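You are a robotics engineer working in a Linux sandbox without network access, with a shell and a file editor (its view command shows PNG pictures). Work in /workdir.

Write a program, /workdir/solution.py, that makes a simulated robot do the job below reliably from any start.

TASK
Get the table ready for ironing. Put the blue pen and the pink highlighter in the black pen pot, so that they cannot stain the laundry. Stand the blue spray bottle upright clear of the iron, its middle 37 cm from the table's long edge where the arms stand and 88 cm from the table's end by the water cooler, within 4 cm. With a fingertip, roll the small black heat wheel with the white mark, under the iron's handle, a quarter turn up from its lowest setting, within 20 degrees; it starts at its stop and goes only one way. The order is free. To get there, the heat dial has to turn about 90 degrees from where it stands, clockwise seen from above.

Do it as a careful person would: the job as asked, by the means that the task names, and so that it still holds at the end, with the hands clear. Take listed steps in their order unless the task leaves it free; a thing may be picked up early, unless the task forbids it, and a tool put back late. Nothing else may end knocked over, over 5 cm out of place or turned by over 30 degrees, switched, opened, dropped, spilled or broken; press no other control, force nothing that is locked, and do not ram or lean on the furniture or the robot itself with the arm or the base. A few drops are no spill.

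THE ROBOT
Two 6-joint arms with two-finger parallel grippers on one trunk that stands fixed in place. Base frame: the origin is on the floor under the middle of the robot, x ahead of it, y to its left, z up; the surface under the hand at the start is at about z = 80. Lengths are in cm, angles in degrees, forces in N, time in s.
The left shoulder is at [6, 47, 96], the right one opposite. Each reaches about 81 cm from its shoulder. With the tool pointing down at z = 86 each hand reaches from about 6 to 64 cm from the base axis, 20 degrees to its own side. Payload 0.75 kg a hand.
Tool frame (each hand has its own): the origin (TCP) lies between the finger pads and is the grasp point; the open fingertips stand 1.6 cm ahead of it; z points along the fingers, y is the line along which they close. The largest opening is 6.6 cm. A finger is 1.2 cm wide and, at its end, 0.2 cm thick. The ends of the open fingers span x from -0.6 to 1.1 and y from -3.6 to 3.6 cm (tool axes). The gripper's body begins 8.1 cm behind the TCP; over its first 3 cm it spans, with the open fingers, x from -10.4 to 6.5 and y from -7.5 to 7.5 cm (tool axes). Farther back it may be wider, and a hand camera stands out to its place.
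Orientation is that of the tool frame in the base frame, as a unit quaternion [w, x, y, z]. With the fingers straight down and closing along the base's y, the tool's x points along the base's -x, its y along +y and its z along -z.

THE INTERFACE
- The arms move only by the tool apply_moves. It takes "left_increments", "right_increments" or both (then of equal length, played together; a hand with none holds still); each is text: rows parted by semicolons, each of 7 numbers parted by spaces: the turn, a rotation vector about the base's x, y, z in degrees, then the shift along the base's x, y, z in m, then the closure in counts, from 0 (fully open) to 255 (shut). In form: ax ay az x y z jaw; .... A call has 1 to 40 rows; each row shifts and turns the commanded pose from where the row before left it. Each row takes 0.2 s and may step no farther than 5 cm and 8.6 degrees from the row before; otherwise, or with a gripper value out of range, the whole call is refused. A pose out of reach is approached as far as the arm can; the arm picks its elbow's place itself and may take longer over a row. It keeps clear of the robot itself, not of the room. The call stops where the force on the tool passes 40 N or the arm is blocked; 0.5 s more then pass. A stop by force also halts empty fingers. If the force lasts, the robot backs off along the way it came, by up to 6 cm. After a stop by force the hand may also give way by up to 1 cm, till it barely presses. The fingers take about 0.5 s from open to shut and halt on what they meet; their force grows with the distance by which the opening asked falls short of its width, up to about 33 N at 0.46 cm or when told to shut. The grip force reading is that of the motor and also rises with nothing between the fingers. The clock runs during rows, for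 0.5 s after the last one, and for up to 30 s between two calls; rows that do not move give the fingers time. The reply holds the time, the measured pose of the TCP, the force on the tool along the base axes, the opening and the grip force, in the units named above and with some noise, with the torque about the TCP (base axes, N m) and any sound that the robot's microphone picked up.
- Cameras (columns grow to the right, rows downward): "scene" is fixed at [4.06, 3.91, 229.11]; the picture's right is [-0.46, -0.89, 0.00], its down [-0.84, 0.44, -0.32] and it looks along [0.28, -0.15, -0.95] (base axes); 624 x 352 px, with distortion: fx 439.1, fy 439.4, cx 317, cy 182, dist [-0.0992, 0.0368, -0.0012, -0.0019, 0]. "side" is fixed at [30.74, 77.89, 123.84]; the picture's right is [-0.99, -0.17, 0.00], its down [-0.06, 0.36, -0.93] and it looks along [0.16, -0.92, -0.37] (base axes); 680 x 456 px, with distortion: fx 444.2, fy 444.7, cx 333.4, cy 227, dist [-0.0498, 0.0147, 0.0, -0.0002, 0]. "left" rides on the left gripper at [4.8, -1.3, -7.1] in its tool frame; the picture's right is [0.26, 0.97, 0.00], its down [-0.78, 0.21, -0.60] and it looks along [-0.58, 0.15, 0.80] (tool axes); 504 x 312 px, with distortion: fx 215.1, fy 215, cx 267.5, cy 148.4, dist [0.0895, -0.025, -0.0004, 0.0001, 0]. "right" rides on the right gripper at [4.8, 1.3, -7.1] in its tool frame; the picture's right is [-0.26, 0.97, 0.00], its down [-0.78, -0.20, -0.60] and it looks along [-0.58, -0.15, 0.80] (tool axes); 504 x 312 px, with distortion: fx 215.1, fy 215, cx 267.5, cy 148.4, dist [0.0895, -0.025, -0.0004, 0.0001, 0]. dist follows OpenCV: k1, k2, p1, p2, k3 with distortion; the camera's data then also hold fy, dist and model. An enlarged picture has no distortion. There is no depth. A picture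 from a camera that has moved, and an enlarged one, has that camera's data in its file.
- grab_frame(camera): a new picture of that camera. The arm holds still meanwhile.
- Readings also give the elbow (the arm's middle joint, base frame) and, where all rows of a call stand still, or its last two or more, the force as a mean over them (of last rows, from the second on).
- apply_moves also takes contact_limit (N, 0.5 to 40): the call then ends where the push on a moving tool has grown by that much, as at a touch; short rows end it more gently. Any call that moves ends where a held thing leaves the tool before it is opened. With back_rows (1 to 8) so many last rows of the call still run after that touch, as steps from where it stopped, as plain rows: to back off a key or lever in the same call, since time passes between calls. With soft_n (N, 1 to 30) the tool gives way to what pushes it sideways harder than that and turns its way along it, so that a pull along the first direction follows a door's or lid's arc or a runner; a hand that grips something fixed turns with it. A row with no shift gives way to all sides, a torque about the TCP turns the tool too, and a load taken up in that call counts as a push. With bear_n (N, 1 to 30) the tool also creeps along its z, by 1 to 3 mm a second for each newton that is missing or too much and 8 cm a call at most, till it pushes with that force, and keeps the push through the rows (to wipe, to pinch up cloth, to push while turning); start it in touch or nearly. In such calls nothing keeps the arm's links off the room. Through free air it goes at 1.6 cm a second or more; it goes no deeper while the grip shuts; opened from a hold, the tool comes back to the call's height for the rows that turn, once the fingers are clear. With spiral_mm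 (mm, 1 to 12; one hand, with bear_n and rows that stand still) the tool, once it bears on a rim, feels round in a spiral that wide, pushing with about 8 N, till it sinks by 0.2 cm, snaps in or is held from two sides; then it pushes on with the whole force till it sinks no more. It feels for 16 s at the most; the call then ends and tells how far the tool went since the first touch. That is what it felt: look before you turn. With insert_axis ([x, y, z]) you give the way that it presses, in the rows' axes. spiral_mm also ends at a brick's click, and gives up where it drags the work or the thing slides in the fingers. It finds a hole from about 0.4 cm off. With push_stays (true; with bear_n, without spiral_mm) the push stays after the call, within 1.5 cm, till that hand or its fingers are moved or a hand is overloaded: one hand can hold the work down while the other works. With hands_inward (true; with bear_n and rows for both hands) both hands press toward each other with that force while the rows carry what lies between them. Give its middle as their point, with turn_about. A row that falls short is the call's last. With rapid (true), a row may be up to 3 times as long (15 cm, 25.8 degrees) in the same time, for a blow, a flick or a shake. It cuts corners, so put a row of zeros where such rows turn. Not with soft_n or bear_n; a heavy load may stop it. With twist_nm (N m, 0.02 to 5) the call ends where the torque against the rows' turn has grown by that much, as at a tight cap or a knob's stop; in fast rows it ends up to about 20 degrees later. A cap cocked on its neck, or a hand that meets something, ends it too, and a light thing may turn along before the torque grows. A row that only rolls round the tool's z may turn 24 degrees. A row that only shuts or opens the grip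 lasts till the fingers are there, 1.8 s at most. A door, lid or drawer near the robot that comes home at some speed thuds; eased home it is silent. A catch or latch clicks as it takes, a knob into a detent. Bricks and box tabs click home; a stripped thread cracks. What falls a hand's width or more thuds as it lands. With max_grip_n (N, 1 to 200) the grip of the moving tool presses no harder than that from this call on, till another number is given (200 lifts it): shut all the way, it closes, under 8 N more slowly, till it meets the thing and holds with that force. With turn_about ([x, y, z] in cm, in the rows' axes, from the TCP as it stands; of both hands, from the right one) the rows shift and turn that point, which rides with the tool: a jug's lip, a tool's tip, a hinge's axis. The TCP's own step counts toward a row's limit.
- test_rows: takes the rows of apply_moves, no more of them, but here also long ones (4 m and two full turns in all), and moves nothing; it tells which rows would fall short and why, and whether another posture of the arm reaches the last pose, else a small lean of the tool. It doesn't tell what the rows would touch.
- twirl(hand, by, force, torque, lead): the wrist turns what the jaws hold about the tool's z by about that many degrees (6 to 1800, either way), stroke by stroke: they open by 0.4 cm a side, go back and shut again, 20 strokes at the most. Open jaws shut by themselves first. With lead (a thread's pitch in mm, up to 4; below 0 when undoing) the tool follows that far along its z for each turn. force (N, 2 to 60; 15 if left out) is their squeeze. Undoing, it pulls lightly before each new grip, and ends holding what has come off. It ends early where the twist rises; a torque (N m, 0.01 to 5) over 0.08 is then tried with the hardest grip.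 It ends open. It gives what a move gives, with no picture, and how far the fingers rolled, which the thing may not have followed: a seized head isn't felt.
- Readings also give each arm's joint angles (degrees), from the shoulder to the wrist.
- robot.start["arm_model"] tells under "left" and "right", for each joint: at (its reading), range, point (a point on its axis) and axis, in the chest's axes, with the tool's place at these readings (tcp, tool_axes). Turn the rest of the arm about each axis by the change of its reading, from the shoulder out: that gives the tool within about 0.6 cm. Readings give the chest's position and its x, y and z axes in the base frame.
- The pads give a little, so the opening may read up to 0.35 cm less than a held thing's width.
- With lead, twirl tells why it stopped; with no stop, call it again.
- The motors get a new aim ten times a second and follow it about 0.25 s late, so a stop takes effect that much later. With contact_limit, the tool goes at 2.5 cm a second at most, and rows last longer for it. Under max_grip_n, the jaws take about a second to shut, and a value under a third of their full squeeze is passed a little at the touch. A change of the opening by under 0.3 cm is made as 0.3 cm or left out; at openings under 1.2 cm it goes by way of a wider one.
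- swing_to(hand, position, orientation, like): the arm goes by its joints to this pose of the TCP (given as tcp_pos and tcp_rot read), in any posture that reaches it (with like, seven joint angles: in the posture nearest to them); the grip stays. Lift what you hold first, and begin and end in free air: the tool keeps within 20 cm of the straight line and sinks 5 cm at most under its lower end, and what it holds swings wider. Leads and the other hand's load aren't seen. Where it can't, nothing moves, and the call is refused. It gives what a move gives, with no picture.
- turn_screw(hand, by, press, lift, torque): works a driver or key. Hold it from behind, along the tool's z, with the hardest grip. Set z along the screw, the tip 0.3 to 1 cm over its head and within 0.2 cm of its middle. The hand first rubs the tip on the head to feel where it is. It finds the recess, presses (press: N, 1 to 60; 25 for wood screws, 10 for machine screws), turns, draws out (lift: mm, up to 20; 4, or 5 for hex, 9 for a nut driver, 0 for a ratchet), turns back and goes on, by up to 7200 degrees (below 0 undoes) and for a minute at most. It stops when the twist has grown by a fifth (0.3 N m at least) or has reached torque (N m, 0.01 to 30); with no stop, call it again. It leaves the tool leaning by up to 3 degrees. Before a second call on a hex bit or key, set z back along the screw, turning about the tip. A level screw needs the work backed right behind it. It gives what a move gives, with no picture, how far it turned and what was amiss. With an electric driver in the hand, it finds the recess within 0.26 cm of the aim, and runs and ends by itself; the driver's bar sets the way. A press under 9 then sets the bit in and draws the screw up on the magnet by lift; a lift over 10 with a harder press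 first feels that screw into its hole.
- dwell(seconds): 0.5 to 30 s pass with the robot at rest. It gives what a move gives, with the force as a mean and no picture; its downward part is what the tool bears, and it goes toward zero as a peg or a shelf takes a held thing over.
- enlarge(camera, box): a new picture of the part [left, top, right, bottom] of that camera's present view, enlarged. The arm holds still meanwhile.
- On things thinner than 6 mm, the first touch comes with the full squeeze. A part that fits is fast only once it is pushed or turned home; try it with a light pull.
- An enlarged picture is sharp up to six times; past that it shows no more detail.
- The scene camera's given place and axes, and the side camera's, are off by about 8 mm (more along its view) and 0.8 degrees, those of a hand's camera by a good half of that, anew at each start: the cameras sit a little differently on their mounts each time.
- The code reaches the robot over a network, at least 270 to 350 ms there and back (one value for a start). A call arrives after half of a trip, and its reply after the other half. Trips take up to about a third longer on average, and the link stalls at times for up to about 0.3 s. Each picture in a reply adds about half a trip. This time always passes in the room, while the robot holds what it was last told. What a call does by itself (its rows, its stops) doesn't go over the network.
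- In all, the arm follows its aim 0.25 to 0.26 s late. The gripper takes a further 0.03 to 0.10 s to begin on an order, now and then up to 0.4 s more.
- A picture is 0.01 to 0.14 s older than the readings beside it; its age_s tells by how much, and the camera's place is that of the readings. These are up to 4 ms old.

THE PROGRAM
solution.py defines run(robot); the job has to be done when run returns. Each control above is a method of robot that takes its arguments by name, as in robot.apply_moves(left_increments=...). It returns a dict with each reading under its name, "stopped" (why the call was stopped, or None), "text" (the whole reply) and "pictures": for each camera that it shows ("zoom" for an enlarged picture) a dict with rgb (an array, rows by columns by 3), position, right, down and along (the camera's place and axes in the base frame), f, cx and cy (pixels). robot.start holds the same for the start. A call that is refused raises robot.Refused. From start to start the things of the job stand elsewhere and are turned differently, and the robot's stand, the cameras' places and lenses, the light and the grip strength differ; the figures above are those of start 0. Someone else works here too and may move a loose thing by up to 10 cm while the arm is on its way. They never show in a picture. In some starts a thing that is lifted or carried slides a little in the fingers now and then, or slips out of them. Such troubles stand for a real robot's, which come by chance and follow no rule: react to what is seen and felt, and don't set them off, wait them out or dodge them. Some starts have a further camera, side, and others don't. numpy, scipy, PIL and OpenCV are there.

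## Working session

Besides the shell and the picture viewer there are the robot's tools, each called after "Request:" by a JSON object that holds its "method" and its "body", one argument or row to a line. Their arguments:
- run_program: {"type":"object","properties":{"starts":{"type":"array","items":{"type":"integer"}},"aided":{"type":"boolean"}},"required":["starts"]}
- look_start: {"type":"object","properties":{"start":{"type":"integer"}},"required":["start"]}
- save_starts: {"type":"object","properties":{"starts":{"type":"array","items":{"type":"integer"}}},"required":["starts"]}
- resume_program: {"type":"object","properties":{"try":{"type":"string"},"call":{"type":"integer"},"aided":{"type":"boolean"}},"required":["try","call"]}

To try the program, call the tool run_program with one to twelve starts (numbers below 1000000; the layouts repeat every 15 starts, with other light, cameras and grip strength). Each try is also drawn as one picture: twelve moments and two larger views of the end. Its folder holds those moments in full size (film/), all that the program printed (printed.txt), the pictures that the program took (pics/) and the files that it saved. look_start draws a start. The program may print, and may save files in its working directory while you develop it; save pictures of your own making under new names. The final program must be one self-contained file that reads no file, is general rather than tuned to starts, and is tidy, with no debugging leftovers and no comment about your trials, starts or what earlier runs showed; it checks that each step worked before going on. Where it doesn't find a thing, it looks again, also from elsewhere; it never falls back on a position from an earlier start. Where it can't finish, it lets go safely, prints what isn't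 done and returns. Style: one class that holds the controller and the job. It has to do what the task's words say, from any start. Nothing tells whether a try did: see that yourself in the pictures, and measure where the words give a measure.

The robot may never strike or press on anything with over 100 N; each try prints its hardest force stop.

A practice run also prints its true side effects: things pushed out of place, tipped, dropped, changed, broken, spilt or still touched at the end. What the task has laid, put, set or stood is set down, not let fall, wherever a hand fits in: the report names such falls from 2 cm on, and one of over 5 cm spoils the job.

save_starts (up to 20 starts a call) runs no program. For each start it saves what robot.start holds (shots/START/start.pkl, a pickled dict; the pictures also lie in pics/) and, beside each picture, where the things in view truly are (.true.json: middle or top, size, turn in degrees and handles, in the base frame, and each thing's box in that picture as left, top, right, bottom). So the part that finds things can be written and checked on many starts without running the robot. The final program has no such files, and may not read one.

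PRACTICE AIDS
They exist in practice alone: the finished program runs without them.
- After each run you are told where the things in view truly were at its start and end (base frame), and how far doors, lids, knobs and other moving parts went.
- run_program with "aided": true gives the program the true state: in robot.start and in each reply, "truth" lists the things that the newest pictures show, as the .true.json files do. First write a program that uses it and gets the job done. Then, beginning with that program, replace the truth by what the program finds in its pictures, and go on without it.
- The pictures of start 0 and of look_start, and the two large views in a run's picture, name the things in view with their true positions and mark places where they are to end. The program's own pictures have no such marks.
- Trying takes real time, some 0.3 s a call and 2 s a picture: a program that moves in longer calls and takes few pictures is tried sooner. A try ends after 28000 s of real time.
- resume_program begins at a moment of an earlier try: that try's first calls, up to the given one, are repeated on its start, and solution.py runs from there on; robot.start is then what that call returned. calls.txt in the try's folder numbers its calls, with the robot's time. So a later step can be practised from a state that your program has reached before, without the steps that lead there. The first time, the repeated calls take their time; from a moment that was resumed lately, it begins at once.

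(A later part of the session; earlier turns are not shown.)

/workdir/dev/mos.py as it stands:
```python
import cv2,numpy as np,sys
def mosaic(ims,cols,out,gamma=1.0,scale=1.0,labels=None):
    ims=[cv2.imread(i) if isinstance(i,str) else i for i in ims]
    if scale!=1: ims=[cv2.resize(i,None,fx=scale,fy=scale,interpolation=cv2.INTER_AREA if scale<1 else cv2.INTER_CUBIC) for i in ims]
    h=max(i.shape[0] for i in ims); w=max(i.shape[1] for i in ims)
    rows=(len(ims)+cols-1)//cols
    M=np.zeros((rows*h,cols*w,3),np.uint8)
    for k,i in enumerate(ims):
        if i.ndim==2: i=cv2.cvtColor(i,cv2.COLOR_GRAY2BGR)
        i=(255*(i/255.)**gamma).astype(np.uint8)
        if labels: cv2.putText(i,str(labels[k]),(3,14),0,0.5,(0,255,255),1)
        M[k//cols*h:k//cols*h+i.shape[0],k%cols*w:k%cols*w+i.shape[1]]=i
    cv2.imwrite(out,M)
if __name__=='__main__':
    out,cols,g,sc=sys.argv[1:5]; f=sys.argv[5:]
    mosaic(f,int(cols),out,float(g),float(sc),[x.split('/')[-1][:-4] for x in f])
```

```bash
cd /workdir && ls parts dev runs | head -80 && wc -l parts/*.py && cat parts/00_head.py
```

```text
dev:
base0.py
caltest.py
e1.py
e2.py
e3.py
e4.py
e5.py
e6.py
fitarm.py
full.py
lib.py
mos.py
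noise.py
p1.py
p2.py
rec.py
recal.py
show.sh
sub.py
t1.py
t10.py
t2.py
t3.py
t4.py
t5.py
t6.py
t7.py
t8.py
t9.py
tips.py
truepose.py
v1.py

parts:
00_head.py
10_kin.py
15_move.py
20_pics.py
30_cal.py
35_survey.py
40_find.py
45_table.py
50_watch.py
55_plan.py
60_carry.py
65_wheel.py
70_main.py
99_run.py

runs:
002_start7
003_start13
003_start3
003_start4
004_start1
006_start2
007_start0
007_start1
007_start10
007_start11
007_start12
007_start14
007_start3
007_start5
007_start6
007_start7
007_start8
007_start9
008_start2
008_start3
009_start3
010_start3
011_start3
012_start2
012_start5
  217 parts/00_head.py
   81 parts/10_kin.py
   99 parts/15_move.py
  112 parts/20_pics.py
  100 parts/30_cal.py
   32 parts/35_survey.py
   57 parts/40_find.py
   47 parts/45_table.py
  105 parts/50_watch.py
  136 parts/55_plan.py
  115 parts/60_carry.py
   19 parts/65_wheel.py
   55 parts/70_main.py
    4 parts/99_run.py
 1179 total
"""Get the table ready for ironing.

Lengths are in cm and angles in degrees, in the robot's base frame. A pose is a
4 x 4 matrix. The readings and the cameras' given places are a few degrees off,
so the program first calibrates them against each other; all poses after that
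are the corrected ones.
"""
import itertools
from collections import Counter

import cv2
import numpy as np
from scipy import ndimage
from scipy.optimize import least_squares
from scipy.spatial import ConvexHull
from scipy.spatial.transform import Rotation

HANDS = ("left", "right")
JOINTS = [0, 1, 3, 4, 5, 6]  # the third of the seven readings is no joint
INWARD = {"left": -1.0, "right": 1.0}  # sign of a heading toward the other arm
UP = np.array([0.0, 0.0, 1.0])
STILL = (np.zeros(3), np.zeros(3))  # a step that neither turns nor shifts
STRAIGHT_ELBOW = 55.0
TABLE_Z = 80.0

BOTTLE_FROM_EDGE, BOTTLE_FROM_END, BOTTLE_WITHIN = 37.0, 88.0, 2.8
WHEEL_TURN, WHEEL_WITHIN = 90.0, 8.0
PENS = ("highlighter", "pen")
THINGS = ("pot", "bottle", "iron", *PENS)
TRIES = 7
HANDOVER_COST = 3.0
CARRY_HEIGHT = 4.0
LANE = 2.2  # from the pot's middle, for the second pen
SURE = 0.38  # the score from which a match is believed
GLIMPSE = 0.2  # the score that confirms a thing where it is expected
ROOMY = 6.0  # a gap that is as good as any wider one

FULL_OPENING = 6.6
TIP_Z = 1.6  # the fingertips, ahead of the TCP
TIP_CORNERS = np.array([[0.85, -3.3, TIP_Z], [0.85, 3.3, TIP_Z]])  # of the open fingers, on the camera's side
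LOW_CORNER = np.array([-0.35, 0.0, TIP_Z])  # of the shut fingers, on the other side

WORK_AREA = (np.array([16.0, -52.0]), np.array([84.0, 56.0]))

# Postures: radius from the shoulder, heading, height, pitch and roll.
PARKED = (27, -35, 112, 90, 0)
SURVEY = [(36, 30, 110, 90, 0), (48, 40, 106, 85, 75), (62, 25, 107, 35, 160), (40, 35, 106, 80, -80),
          (56, 40, 107, 45, -160), (64, 20, 107, 40, -160)]
SEARCH = [(46, 40, 112, 85, 0), (56, 30, 112, 65, 160), (50, 65, 112, 70, 160)]
END_VIEWS = [(52, -55, 106, 75, 0), (60, -55, 104, 25, -160), (58, -70, 108, 60, 0)]


def pose(rotation, position):
    matrix = np.eye(4)
    matrix[:3, :3], matrix[:3, 3] = rotation, position
    return matrix


def turn(vector):
    """The rotation matrix of a rotation vector in degrees."""
    return cv2.Rodrigues(np.radians(np.asarray(vector, float)))[0]


def apply(matrix, points):
    return np.asarray(points) @ matrix[:3, :3].T + matrix[:3, 3]


def shifted(matrix, shift):
    return pose(matrix[:3, :3], matrix[:3, 3] + shift)


def spin_between(start, end):
    """The rotation vector that turns one pose's axes into another's."""
    return Rotation.from_matrix(end[:3, :3] @ start[:3, :3].T).as_rotvec(degrees=True)


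def between(start, end, share):
    return pose(turn(share * spin_between(start, end)) @ start[:3, :3], (start + share * (end - start))[:3, 3])


def unit(vector):
    return vector / np.linalg.norm(vector, axis=-1, keepdims=True)


def level(heading):
    """The horizontal unit vector with this heading."""
    return np.array([np.cos(np.radians(heading)), np.sin(np.radians(heading)), 0.0])


def heading_of(vector):
    return np.degrees(np.arctan2(vector[1], vector[0]))


def wrap(angle):
    return (angle + 180.0) % 360.0 - 180.0


def aim(heading, pitch, roll=0.0):
    """A tool orientation; with no roll its camera is below or behind the fingers."""
    return turn([0, 0, heading]) @ turn([0, 90.0 + pitch, 0]) @ turn([0, 0, roll])


def box(x, y, z):
    """The corners of a box with these ranges."""
    return np.array(list(itertools.product(x, y, z)), float)


def drum(*rings):
    """Points round an upright axis, on rings given as (radius, height)."""
    return np.array([radius * level(heading) + height * UP for radius, height in rings for heading in range(0, 360, 15)])


def rod(start, end, radius, height):
    """Points round the ends of a cylinder that lies along x."""
    return drum((radius, start), (radius, end))[:, ::-1] + height * UP


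def skin(solids):
    """Points spread all over convex solids."""
    points = np.vstack([np.linspace(solid[:, None], solid, 7).reshape(-1, 3) for solid in solids])
    return points[np.unique(np.round(points / 0.7), axis=0, return_index=True)[1]]


def gripper(opening):
    """The gripper's convex parts in its tool frame: fingers, rail, plate, camera, weight and motor."""
    inner = opening / 2
    finger = np.vstack([box((-0.35, 0.85), (inner, inner + 0.3), (TIP_Z,)),
                        box((-2.45, 2.95), (inner, inner + 2.5), (-8.1, -4.5))])
    return [finger, finger * [1, -1, 1], box((-2, 2), (-7.5, 7.5), (-10.5, -8.1)),
            box((-3.1, 3.1), (-5.2, 5.2), (-10.5, -8.1)), box((3, 6.7), (-2.6, 2.6), (-10, -6.8)),
            box((-10.4, -5), (-2.3, 2.3), (-13, -9.3)), box((-5, 3), (-3, 3), (-24, -10.5))]


def tints(colours):
    """How surely, from 0 to 1, each balanced colour is of each kind."""
    r, g, b = np.moveaxis(np.log(colours + 0.03), -1, 0)
    red, blue, light = r - g, b - g, (r + g + b) / 3

    def surely(*margins):
        return np.clip(0.5 + np.min(margins, axis=0) / 0.1, 0, 1).astype(np.float32)

    return {
        "pink": surely(red - 0.16, 0.9 - red, blue + 0.02, light + 0.9),
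        "ink": surely(blue - 0.42, 0.05 - red, b + 0.8),
        "aqua": surely(-red - 0.14, blue - 0.04, 0.5 - blue, b + 0.15),
        "black": surely(-light - 0.3, red + 0.13, 0.3 - red, 0.35 - blue, blue + 0.3),
        "slate": surely(-light - 0.12, light + 1.6, red + 0.09, 0.2 - red, blue + 0.2),
        "white": surely(b - 0.13, 0.16 - abs(red)),
        "yellow": surely(-blue - 0.5, light + 0.6),
        "wood": surely(red - 0.14, -blue - 0.08),
        "grey": surely(0.09 - abs(red), 0.08 - abs(blue), light + 0.45, 0.18 - light),
        "pad": surely(-red - 0.13, 0.42 - blue, -b - 0.15),
    }


# Each thing's convex parts by colour, with their weights in a match. A thing's frame stands on
# the table; x points to the pen's tip, the highlighter's white end, the nozzle or the iron's tip.
POT_RADIUS, POT_HEIGHT, POT_FLOOR = 4.0, 9.8, 0.5
WHEEL_HEIGHT, MARK_RADIUS = 6.5, 1.15
HEAD_HEIGHT = 17.1
HALF_LENGTH = {"pen": 7.1, "highlighter": 6.1}
GRIP_AT = {"pen": 4.6, "highlighter": 4.4}  # from the middle
THICKNESS = {"pen": 1.0, "highlighter": 1.7, "bottle": 1.8}  # where the fingers hold it
IRON_SOLE = np.array([[x, side * y, z] for x, y in ((8.1, 0), (4, 3), (-2, 5.1), (-10.8, 5))
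                      for side in (-1, 1) for z in (4.0, 5.2)])
SHAPES = {
    "pen": [("ink", 0.75, [rod(-6.6, 2.0, 0.5, 0.5)]), ("black", 0.25, [rod(2.0, 5.7, 0.5, 0.5)])],
    "highlighter": [("pink", 0.9, [rod(-6.1, 5.1, 0.85, 0.85)]), ("white", 0.1, [rod(5.1, 6.1, 0.75, 0.85)])],
    "pot": [("black", 1.0, [drum((3.9, 0), (POT_RADIUS, POT_HEIGHT))])],
    "bottle": [("aqua", 0.5, [drum((3.7, 1), (3.7, 4), (2.7, 7)), drum((2.7, 7), (3.5, 10), (3.1, 11.8), (1.6, 13.4))]),
               ("black", 0.5, [box((-2.6, 3.3), (-0.9, 0.9), (16.3, 17.9)), rod(3.3, 4.6, 0.65, 17.2),
                               drum((1.5, 13.4), (1.5, 15))])],
    "iron": [("slate", 0.8, [IRON_SOLE, box((-12.8, -8.8), (-3.1, 3.1), (5, 8.3)), rod(-8, 5.2, 1.6, 13.2)]),
             ("yellow", 0.2, [rod(-16.5, -13.5, 0.65, 6)])],
}


def solids_of(name):
    return [solid for _, _, solids in SHAPES[name] for solid in solids]


def in_pot(place):
    """Only in the pot does a thing stand tilted."""
    return place[2, 2] < 0.9


def other_hand(hand):
    return HANDS[1 - HANDS.index(hand)]


def cost_of(option):
    return option[0]


class Setback(Exception):
    """A step did not work out."""


class IroningJob:
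    """Controls both arms and does the job."""

    def __init__(self, robot):
        self.robot = robot
        self.readings = robot.start
        self.arms = {hand: self.arm_at_zero(hand) for hand in HANDS}
        self.joint_error = {hand: np.zeros(6) for hand in HANDS}
        self.camera_error = {camera: np.zeros(6) for camera in HANDS + ("scene",)}
        self.opening = {hand: FULL_OPENING for hand in HANDS}
        self.finger_mask = {}
        self.reference = None
        self.edge = self.goal = None
        self.places, self.obstacles, self.potted = {}, {}, set()
        self.held = {}
        self.wheel_turned = 0.0
        self.mounts = {hand: self.picture(hand, robot.start) for hand in HANDS}
        for hand, mount in self.mounts.items():
            mount["pose"] = np.linalg.inv(self.read_tool(hand)) @ mount["given"]
```

```bash
cd /workdir && cat parts/45*.py parts/65*.py parts/70*.py dev/e6.py dev/lib.py
```

```text
    def find_long_edge(self, pictures):
        """A frame on the table's near edge, with x across the table and y along it, or None."""
        points = self.grid((10, -50), (42, 50), 0.1, 0.0)[:, ::10]
        best = (0.0, None)
        for heading in np.arange(-6, 6.1, 0.25):
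            frame = pose(turn(heading * UP), TABLE_Z * UP)
            colours, seen = self.sample(pictures, apply(frame, points))
            light = ndimage.gaussian_filter1d(np.log(colours.mean(axis=2) + 0.03), 1.0, axis=0)
            both = seen[4:] & seen[:-4]
            share = (np.tanh(np.abs(light[4:] - light[:-4]) / 0.1) * both).sum(axis=1) / (both.sum(axis=1) + 5)
            lines = np.flatnonzero((share > 0.4) & (share == ndimage.maximum_filter1d(share, 15)))
            if len(lines) and share[lines[-1]] + 0.2 * points[lines[-1], 0, 0] > best[0]:
                across = points[lines[-1] + 2, 0, 0]
                best = (share[lines[-1]] + 0.2 * points[lines[-1], 0, 0], frame @ pose(np.eye(3), [across, 0, 0]))
        return best[1]

    def find_end(self, picture, edge):
        """How far along its edge the table ends at the cooler's wooden stand, or None."""
        points = self.grid((20, 70), (42, 150), 0.2, 0.0)
        colours, seen = self.sample([picture], apply(edge, points))
        wood = ndimage.binary_opening((tints(colours)["wood"] > 0.5) & seen, np.ones((3, 8)))
        first = wood.argmax(axis=1)
        ends = [points[row, column, 1] for row, column in enumerate(first) if column > 10 and seen[row, column - 10:column].all()]
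        return np.median(ends) if len(ends) > 20 else None

    def find_mark(self, picture, centre, heading):
        """The wheel's middle and its mark's heading, given rough values of both, or None."""
        points = self.grid(centre - 4.5, centre + 4.5, 0.04, centre[2])
        colours, seen = self.sample([picture], points)
        light = np.log(colours.mean(axis=2) + 0.05) * seen
        ridge = cv2.morphologyEx(light, cv2.MORPH_TOPHAT, cv2.getStructuringElement(cv2.MORPH_ELLIPSE, (19, 19)))
        labels, count = ndimage.label((ridge > 0.45) & (ridge > 0.62 * ndimage.maximum_filter(ridge, 25)) & seen)
        best = (0.0, None)
        for label in range(1, count + 1):
            spots = points[labels == label]
            if len(spots) < 60:
                continue
            spreads, axes = np.linalg.eigh(np.cov(spots[:, :2].T))
            width, length = np.sqrt(12 * spreads)
            for found in heading_of(axes[:, 1]), heading_of(-axes[:, 1]):
                middle = spots.mean(axis=0) - MARK_RADIUS * level(found)
                off = np.linalg.norm(middle - centre)
                score = ridge[labels == label].mean() / (2 + off + abs(wrap(found - heading)) / 60)
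                if 0.9 < length < 1.8 and width < 0.5 and off < 2.5 and score > best[0]:
                    best = (score, (middle, found))
        return best[1]

    # --------------------------------------------------------- the heat wheel

    def plan_wheel(self, centre):
        """The hand and its orientation for reaching in under the iron's handle from the side."""
        options, iron = [], self.places["iron"]
        for hand, skew, roll in itertools.product(HANDS, range(-24, 25, 8), (-165, 165)):
            across = iron[:3, 1] * np.sign(iron[:3, 1] @ (centre - self.shoulder(hand)))
            rotation = aim(heading_of(across) + skew, 38, roll)
            way = [self.fingertip_at(centre - back * rotation[:, 2], rotation) for back in (12, 6, 1)]
            options.append((self.rate(hand, way, skin(gripper(0)), "iron") + abs(skew) / 60, hand, rotation))
        cost, hand, rotation = min(options, key=cost_of)
        if cost == np.inf:
            raise Setback("no hand can reach the heat wheel")
        return hand, rotation

    @staticmethod
    def fingertip_at(point, rotation):
        return pose(rotation, point - rotation @ LOW_CORNER)

    # ---------------------------------------------------------- the whole job

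    def done(self, task):
        if task == "wheel":
            return abs(self.wheel_turned - WHEEL_TURN) < WHEEL_WITHIN
        if task == "bottle":
            return (self.goal is not None and task in self.places
                    and np.linalg.norm(self.places[task][:3, 3] - self.goal) < BOTTLE_WITHIN)
        return task in self.potted

    def open_tasks(self):
        """What is left to do. The bottle goes first, but after a pen that lies close to its goal."""
        tasks = ["bottle", *PENS, "wheel"]
        for name in PENS:
            if name in self.places and self.goal is not None:
                if np.linalg.norm(apply(self.places[name], skin(solids_of(name))) - self.goal, axis=1).min() < 7.5:
                    tasks.insert(0, tasks.pop(tasks.index(name)))
        return [task for task in tasks if not self.done(task)]

    def recover(self):
        """After a setback: set down what is held, and draw the hands clear."""
        for hand in HANDS:
            if hand in self.held and self.attempt(self.set_down, hand, self.handover_places):
                continue
            if hand in self.held:
                self.attempt(self.lower, hand, shifted(self.tool(hand), -25 * UP))
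                self.held.pop(hand, None)
            if self.tool(hand)[2, 3] < TABLE_Z + 22:
                self.attempt(self.grip, hand, min(self.width(hand) + 1.5, FULL_OPENING))
                self.attempt(self.withdraw, hand)

    def attempt(self, step, *arguments):
        """Run a step; tells whether it worked."""
        try:
            step(*arguments)
        except (Setback, self.robot.Refused) as setback:
            print(f"Setback: {setback}")
            return False
        return True

    def run(self):
        self.survey()
        self.attempt(self.find_goal)
        self.observe()
        tries, failures = Counter(), Counter()
        while tasks := [task for task in self.open_tasks() if tries[task] < TRIES]:
            task = min(tasks, key=lambda task: failures[task] // 2)
            tries[task] += 1
            if not (self.attempt(self.turn_wheel) if task == "wheel" else self.attempt(self.put_away, task)):
                failures[task] += 1
                self.recover()
            self.attempt(self.observe)
        left = self.open_tasks()
        print("Not done: " + ", ".join(left) if left else "The table is ready for ironing.")
for n in ('lower',): trace(n)
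for n in ('find_mark','plan_wheel'): trace(n,True)
def experiment(j):
    j.survey(); j.observe()
    iron=j.places['iron']; c=iron[:3,3]+WHEEL_HEIGHT*UP; m=heading_of(iron[:3,0])
    h,R=j.plan_wheel(c); hd=heading_of(R[:,2]); j.opening[h]=0
    j.travel(h,j.fingertip_at(c-12*R[:,2],R)); j.move(h,j.fingertip_at(c-5*R[:,2],R),.7)
    c,m=j.find_mark(j.look(h),c,m); m0=m
    def st(tag):
        t=apply(j.tool(h),LOW_CORNER); say(tag,'tip r %.2f a %.0f z %.2f'%(np.linalg.norm((t-c)[:2]),heading_of(t-c)%360,t[2]),'turned %.0f'%wrap(m0-m),'true %.0f'%(j.robot.truth['wheel'][5]*10),'c',c,'iron',j.robot.truth.get('iron'))
        return t
    a=hd+180+35
    j.move(h,j.fingertip_at(c+1.2*level(a)+1.5*UP,R),.25)
    c,m=j.find_mark(j.look(h),c,m); st('above')
    j.move(h,j.fingertip_at(c+1.2*level(a)+1.5*UP,R),.25)
    j.lower(h,j.fingertip_at(c+1.2*level(a),R))
    for k in range(6):
        c,m=j.find_mark(j.look(h),c,m) or (c,m); t=st('on')
        left=90-wrap(m0-m)
        if left<4: break
        a=heading_of(t-c); step=min(left,30); path=[t]+[c+1.25*level(a-step*s) for s in (.33,.67,1)]
        j.send(h,[(np.zeros(3),(q-p)*[1,1,0]) for p,q in zip(path,path[1:])]+[STILL]*2,bear_n=4,insert_axis=[0,0,-1])
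    j.move(h,shifted(j.tool(h),1.5*UP),.7); c,m=j.find_mark(j.look(h),c,m) or (c,m); st('lifted')
    j.withdraw(h)
import sys,pickle,time,types,glob,json,os; sys.path.insert(0,'/workdir/dev')
exec(''.join(open(f).read() for f in sorted(glob.glob('/workdir/parts/*.py'))))
from mos import mosaic
np.set_printoptions(precision=2,suppress=True,linewidth=220)
def load(d):
    L=pickle.load(open(d+'/log.pkl','rb'))
    J=IroningJob(types.SimpleNamespace(start=L['log'][0])); J.__dict__.update(L['state']); J.L=L
    J.T={}
    for r in L['log']:
        for t in r.get('truth',[]): J.T.setdefault(t['name'],t)
    J.got=lambda n:[x[4] for x in L['dbg'] if x[0]==n]
    return J
def runs(p): return sorted(glob.glob('/workdir/runs/'+p+'_start*'),key=lambda d:int(d.split('start')[-1]))
def num(d): return int(d.split('start')[-1])
def bgr(a): return np.ascontiguousarray(np.clip(a,0,255).astype(np.uint8)[...,::-1])
def dots(im,px,col=(0,0,255),r=2,k=1):
    for p in np.reshape(px,(-1,2)): cv2.circle(im,tuple(int(round(v)) for v in (p+.5)*k-.5),r,col,-1)
```

```bash
cd /workdir && cat parts/10*.py parts/15*.py parts/20*.py
```

```text
    # ------------------------------------------------------------- kinematics

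    def arm_at_zero(self, hand):
        """The arm's model, in the base frame and with all joints at zero."""
        start = self.robot.start
        model = start["arm_model"][hand]
        chest = pose(np.array(start["chest axes"]).T, start["chest position"])
        axes = unit(np.array(model["axis"])[JOINTS])
        points = np.array(model["point"])[JOINTS]
        links = [chest @ link for link in self.chain(axes, points, -np.array(model["at"])[JOINTS])]
        return {
            "axes": np.array([link[:3, :3] @ axis for link, axis in zip(links, axes)]),
            "points": np.array([apply(link, point) for link, point in zip(links, points)]),
            "tool": links[-1] @ pose(Rotation.from_matrix(np.array(model["tool_axes"]).T).as_matrix(), model["tcp"]),
            "range": np.array(model["range"])[JOINTS],
        }

    @staticmethod
    def chain(axes, points, angles):
        """How each link moves when the joints turn by these angles."""
        links, link = [], np.eye(4)
        for axis, point, angle in zip(axes, points, angles):
            rotation = turn(axis * angle)
            link = link @ pose(rotation, point - rotation @ point)
            links.append(link)
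        return links

    def forward(self, hand, angles):
        arm = self.arms[hand]
        return self.chain(arm["axes"], arm["points"], angles)[-1] @ arm["tool"]

    def inverse(self, hand, target, near=0.0, spare=4.0):
        """Joint angles for a tool pose, with the forearm's roll not far from near, or None."""
        arm = self.arms[hand]
        shoulder, elbow, wrist = arm["points"][[1, 2, 4]]
        reach = apply(target @ np.linalg.inv(arm["tool"]), wrist) - shoulder
        upper, lower = np.linalg.norm(elbow - shoulder), np.linalg.norm(wrist - elbow)
        cosine = (reach @ reach - upper**2 - lower**2) / (2 * upper * lower)
        if abs(cosine) > 1:
            return None
        bend = np.arccos(cosine)
        lean = np.arctan2(np.hypot(*reach[:2]), reach[2]) - np.arctan2(lower * np.sin(bend), upper + lower * cosine)
        crank = np.arctan2(*(elbow - shoulder)[[0, 2]])
        heading, lift, fold = heading_of(reach), np.degrees(lean - crank), np.degrees(bend + crank)
        rest = (turn([0, 0, heading]) @ turn([0, lift + fold, 0])).T @ target[:3, :3] @ arm["tool"][:3, :3].T
        signs = np.sign(arm["axes"].sum(axis=1))
        roll = near * signs[3]
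        if np.hypot(*rest[:2, 2]) > 0.02:
            upright = heading_of(rest[:, 2])
            roll = upright if abs(upright - roll) < 120 else wrap(upright + 180)
        rest = turn([0, 0, -roll]) @ rest
        pitch = np.degrees(np.arctan2(rest[0, 2], rest[2, 2]))
        spin = heading_of((turn([0, -pitch, 0]) @ rest)[:, 0])
        angles = np.array([heading, lift, fold, roll, pitch, spin]) * signs
        low, high = arm["range"].T
        return angles if np.all((angles > low + spare) & (angles < high - spare)) else None

    def shoulder(self, hand):
        return self.arms[hand]["points"][1]

    def read_angles(self, hand):
        return np.array(self.readings[hand + "_joint angles"])[JOINTS]

    def correction(self, hand, angles, error):
        """What carries a pose that is read at these joint angles to the real one."""
        return self.forward(hand, angles + error) @ np.linalg.inv(self.forward(hand, angles))

    def read_tool(self, hand):
        rotation = Rotation.from_quat(self.readings[hand + "_tcp_rot"], scalar_first=True)
        return pose(rotation.as_matrix(), self.readings[hand + "_tcp_pos"])

    def tool(self, hand):
        """The tool's present pose."""
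        return self.correction(hand, self.read_angles(hand), self.joint_error[hand]) @ self.read_tool(hand)

    def posture(self, hand, radius, heading, height, pitch, roll=0.0):
        """A tool pose in the arm's own plane; heading and roll count inward."""
        heading *= INWARD[hand]
        position = self.shoulder(hand) * [1, 1, 0] + radius * level(heading) + height * UP
        return pose(aim(heading, pitch, roll * INWARD[hand]), position)

    # ----------------------------------------------------------------- motion

    def send(self, hand, steps, **options):
        """Play steps (turn, shift) as rows.

        The friction of a nearly straight arm reads as a large force, so a stop
        there only ends the move; the callers see how far it got.
        """
        counts = round(255 * (1 - self.opening[hand] / FULL_OPENING))
        rows = [" ".join(f"{value:.5f}" for value in np.r_[spin, shift / 100]) + f" {counts}" for spin, shift in steps]
        for first in range(0, len(rows), 40):
            increments = {hand + "_increments": ";".join(rows[first:first + 40])}
            self.readings = self.robot.apply_moves(**increments, **options)
            if hand in self.held and self.width(hand) < THICKNESS[self.held[hand][0]] / 3:
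                raise Setback(f"the {self.held.pop(hand)[0]} slipped out of the fingers")
            if self.readings["stopped"] and self.read_angles(hand)[2] > STRAIGHT_ELBOW:
                raise Setback(f"the {hand} arm was {self.readings['stopped']}")
            if self.readings["stopped"]:
                return

    @staticmethod
    def steps(start, end, stride):
        """A straight way between two poses, in equal steps."""
        spin, shift = spin_between(start, end), end[:3, 3] - start[:3, 3]
        count = int(max(np.linalg.norm(shift) / stride, np.linalg.norm(spin) / min(8.0, 3 * stride))) + 1
        return [(spin / count, shift / count)] * count

    def miss(self, hand, target):
        """How far the tool is from a pose, with 15 degrees counted as 1 cm."""
        tool = self.tool(hand)
        return np.linalg.norm((target - tool)[:3, 3]) + np.linalg.norm(spin_between(tool, target)) / 15

    def move(self, hand, target, within, stride=2.0):
        """Move the tool straight to a pose in free air, and take up the soft joints' lag."""
        for _ in range(6):
            if self.miss(hand, target) < within:
                return
            self.send(hand, self.steps(self.tool(hand), target, stride))
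        if self.miss(hand, target) > within + 1:
            raise Setback(f"the {hand} hand does not get to its place")

    def lower(self, hand, target):
        """Let the hand sink to about a pose, till it bears lightly; gives how far above it that is."""
        force = 4
        for _ in range(5):
            before = self.tool(hand)[2, 3] - target[2, 3]
            self.send(hand, [STILL] * int(3 * np.clip(before, 0, 7) + 7), bear_n=force, insert_axis=[0, 0, -1])
            height = self.tool(hand)[2, 3] - target[2, 3]
            if height < 0.3 or (before - height < 0.3 and force > 4):
                break
            force += 3 * (before - height < 5)
        return height

    def follow(self, hand, path, stride):
        """Move the tool along closely spaced poses."""
        steps, last = [], path[0]
        for here, ahead in zip(path[1:], path[2:] + [None]):
            if ahead is None or len(self.steps(last, ahead, stride)) > 1:
                steps, last = steps + self.steps(last, here, stride), here
        self.send(hand, steps)

    def travel(self, hand, target):
        """Go to a pose by the joints, with the shoulder raised as far as the things on the way ask."""
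        error, bulk, end = self.joint_error[hand], self.bulk(hand), self.inverse(hand, target)
        if end is None:
            raise Setback(f"the {hand} hand cannot reach its place")

        def route(first, second):
            start = self.read_angles(hand) + error
            stops = [start, start - first * np.eye(6)[1], end - second * np.eye(6)[1], end]
            legs = [np.linspace(a, b, int(np.abs(b - a).max() / 3) + 2)[1:] for a, b in zip(stops, stops[1:])]
            return np.vstack([start] + legs)

        def risk(way):
            poses = [self.forward(hand, angles) for angles in way]
            heights = [apply(tool, bulk)[:, 2].min() - TABLE_Z for tool in poses]
            return np.exp(-np.minimum(self.gaps(poses, bulk), heights)).sum() + 0.005 * len(way)

        for _ in range(3):
            way = min((route(*lifts) for lifts in itertools.product((0, 8, 16, 26), repeat=2)), key=risk)
            self.follow(hand, [self.forward(hand, angles - error) for angles in way], 3.0 if hand in self.held else 4.0)
            if self.miss(hand, target) < 5:
                return
        raise Setback(f"the {hand} hand does not get to its place")

    def grip(self, hand, opening):
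        """Set the fingers' opening; gives the width that they reach."""
        self.opening[hand] = opening
        self.send(hand, [STILL] * 5)
        return self.width(hand)

    def width(self, hand):
        return self.readings[hand + "_gripper_width"]

    def park(self, hand):
        parked = self.posture(hand, *PARKED)
        if np.abs(self.read_angles(hand) - self.inverse(hand, parked)).max() > 8:
            self.travel(hand, parked)

    # --------------------------------------------------------------- pictures

    def picture(self, camera, reply):
        """A reply's picture with its lens, its given pose and the arm's readings."""
        given = reply["pictures"].get("zoom") or reply["pictures"][camera]
        axes = np.stack([given["right"], given["down"], given["along"]], axis=1)
        picture = {
            "camera": camera,
            "rgb": np.asarray(given["rgb"]),
            "lens": np.array([[given["f"], 0, given["cx"]], [0, given.get("fy", given["f"]), given["cy"]], [0, 0, 1.0]]),
            "dist": np.asarray(given.get("dist", np.zeros(5)), float),
            "given": pose(Rotation.from_matrix(axes).as_matrix(), given["position"]),
        }
        if camera in HANDS:
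            picture["angles"] = self.read_angles(camera)
        picture["pose"] = self.camera_pose(picture, self.camera_error, self.joint_error)
        if camera == "scene":
            picture["clear"] = ~self.arms_mask(picture)
        elif camera in self.finger_mask and self.opening[camera] == FULL_OPENING:
            picture["clear"] = ~self.finger_mask[camera]
        picture["gain"] = np.ones(3)
        if self.reference:
            picture["gain"] = self.gain(picture)
        return picture

    def arms_mask(self, picture):
        """The pixels of a scene picture that the arms and their loads may cover."""
        mask = np.zeros(picture["rgb"].shape[:2], np.uint8)
        joint = drum((4.5, -4), (4.5, 4))
        for hand in HANDS:
            tool, elbow = self.tool(hand), joint + self.readings[hand + "_elbow"]
            solids = [apply(tool, solid) for solid in gripper(self.width(hand)) + self.load(hand)]
            solids += [np.vstack([elbow, joint + end]) for end in (self.shoulder(hand), apply(tool, -20 * UP))]
            for solid in solids:
                cv2.fillConvexPoly(mask, cv2.convexHull(self.project(picture, solid).astype(np.int32)), 1)
        return ndimage.binary_dilation(mask, iterations=int(picture["lens"][0, 0] / 250) + 1)

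    def gain(self, picture):
        """The factors that give a picture the reference's colours, with the table's grey at 1."""
        points = self.grid(*WORK_AREA, 0.7)
        (own, seen), (wanted, known) = self.sample([picture], points), self.sample([self.reference], points)
        both = seen & known
        if both.sum() < 200:
            return np.full(3, 1 / np.percentile(picture["rgb"], 75))
        both &= own.sum(axis=2) >= np.percentile(own.sum(axis=2)[both], 60)
        return np.median(wanted[both] / (own[both] + 1), axis=0)

    def camera_pose(self, picture, camera_error, joint_error):
        camera = picture["camera"]
        mounted = picture["given"] @ pose(turn(camera_error[camera][:3]), camera_error[camera][3:])
        if camera in HANDS:
            return self.correction(camera, picture["angles"], joint_error[camera]) @ mounted
        return mounted

    def look(self, camera):
        return self.picture(camera, self.robot.grab_frame(camera=camera))

    def zoom(self, camera, centre, times):
        """An enlarged picture round a pixel of the camera's plain picture."""
        size = np.array(self.robot.start["pictures"][camera]["rgb"].shape[1::-1])
        half = size / (2 * times)
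        centre = np.clip(centre, half, size - half)
        box = [int(round(edge)) for edge in np.r_[centre - half, centre + half]]
        return self.picture(camera, self.robot.enlarge(camera=camera, box=box))

    @staticmethod
    def project(picture, points):
        """The pixels that show these points; far outside for points out of view."""
        local = apply(np.linalg.inv(picture["pose"]), points)
        flat = local[..., :2] / np.maximum(local[..., 2:], 1e-3)
        x, y = flat[..., 0], flat[..., 1]
        k1, k2, p1, p2, _ = picture["dist"]
        r2 = np.minimum(x * x + y * y, 2.5)
        gain = 1 + k1 * r2 + k2 * r2 * r2
        bent = np.stack([x * gain + 2 * p1 * x * y + p2 * (r2 + 2 * x * x),
                         y * gain + p1 * (r2 + 2 * y * y) + 2 * p2 * x * y], axis=-1)
        return np.clip(bent * np.diag(picture["lens"])[:2] + picture["lens"][:2, 2], -1e4, 1e4)

    @staticmethod
    def rays(picture, pixels):
        """The directions, in the camera's axes, in which these pixels look."""
        flat = cv2.undistortPoints(np.asarray(pixels, float).reshape(-1, 1, 2), picture["lens"], picture["dist"])
        return np.c_[flat[:, 0], np.ones(len(flat))]

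    @staticmethod
    def meet(camera_pose, rays, height=TABLE_Z):
        """Where rays of a camera meet a horizontal plane."""
        rays = rays @ camera_pose[:3, :3].T
        return camera_pose[:3, 3] + rays * (height - camera_pose[2, 3]) / rays[..., 2:]

    @staticmethod
    def grid(low, high, step, height=TABLE_Z):
        """Points on a horizontal plane: rows run along x and columns along y."""
        x, y = np.meshgrid(np.arange(low[0], high[0], step), np.arange(low[1], high[1], step), indexing="ij")
        return np.stack([x, y, np.full_like(x, height)], axis=-1)

    def sample(self, pictures, points):
        """The colours seen at a 2-D array of points, and where any picture shows them.

        Later pictures go before earlier ones.
        """
        colours = np.zeros(points.shape, np.float32)
        seen = np.zeros(points.shape[:2], bool)
        for picture in pictures:
            pixels = self.project(picture, points).astype(np.float32)
            clear = picture.get("clear", np.ones(picture["rgb"].shape[:2], bool))
            shown = cv2.remap(clear.astype(np.float32), pixels, None, cv2.INTER_LINEAR) > 0.99
            colours[shown] = cv2.remap(picture["rgb"].astype(np.float32), pixels, None, cv2.INTER_LINEAR)[shown]
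            colours[shown] *= picture["gain"]
            seen |= shown
        return colours, seen
```

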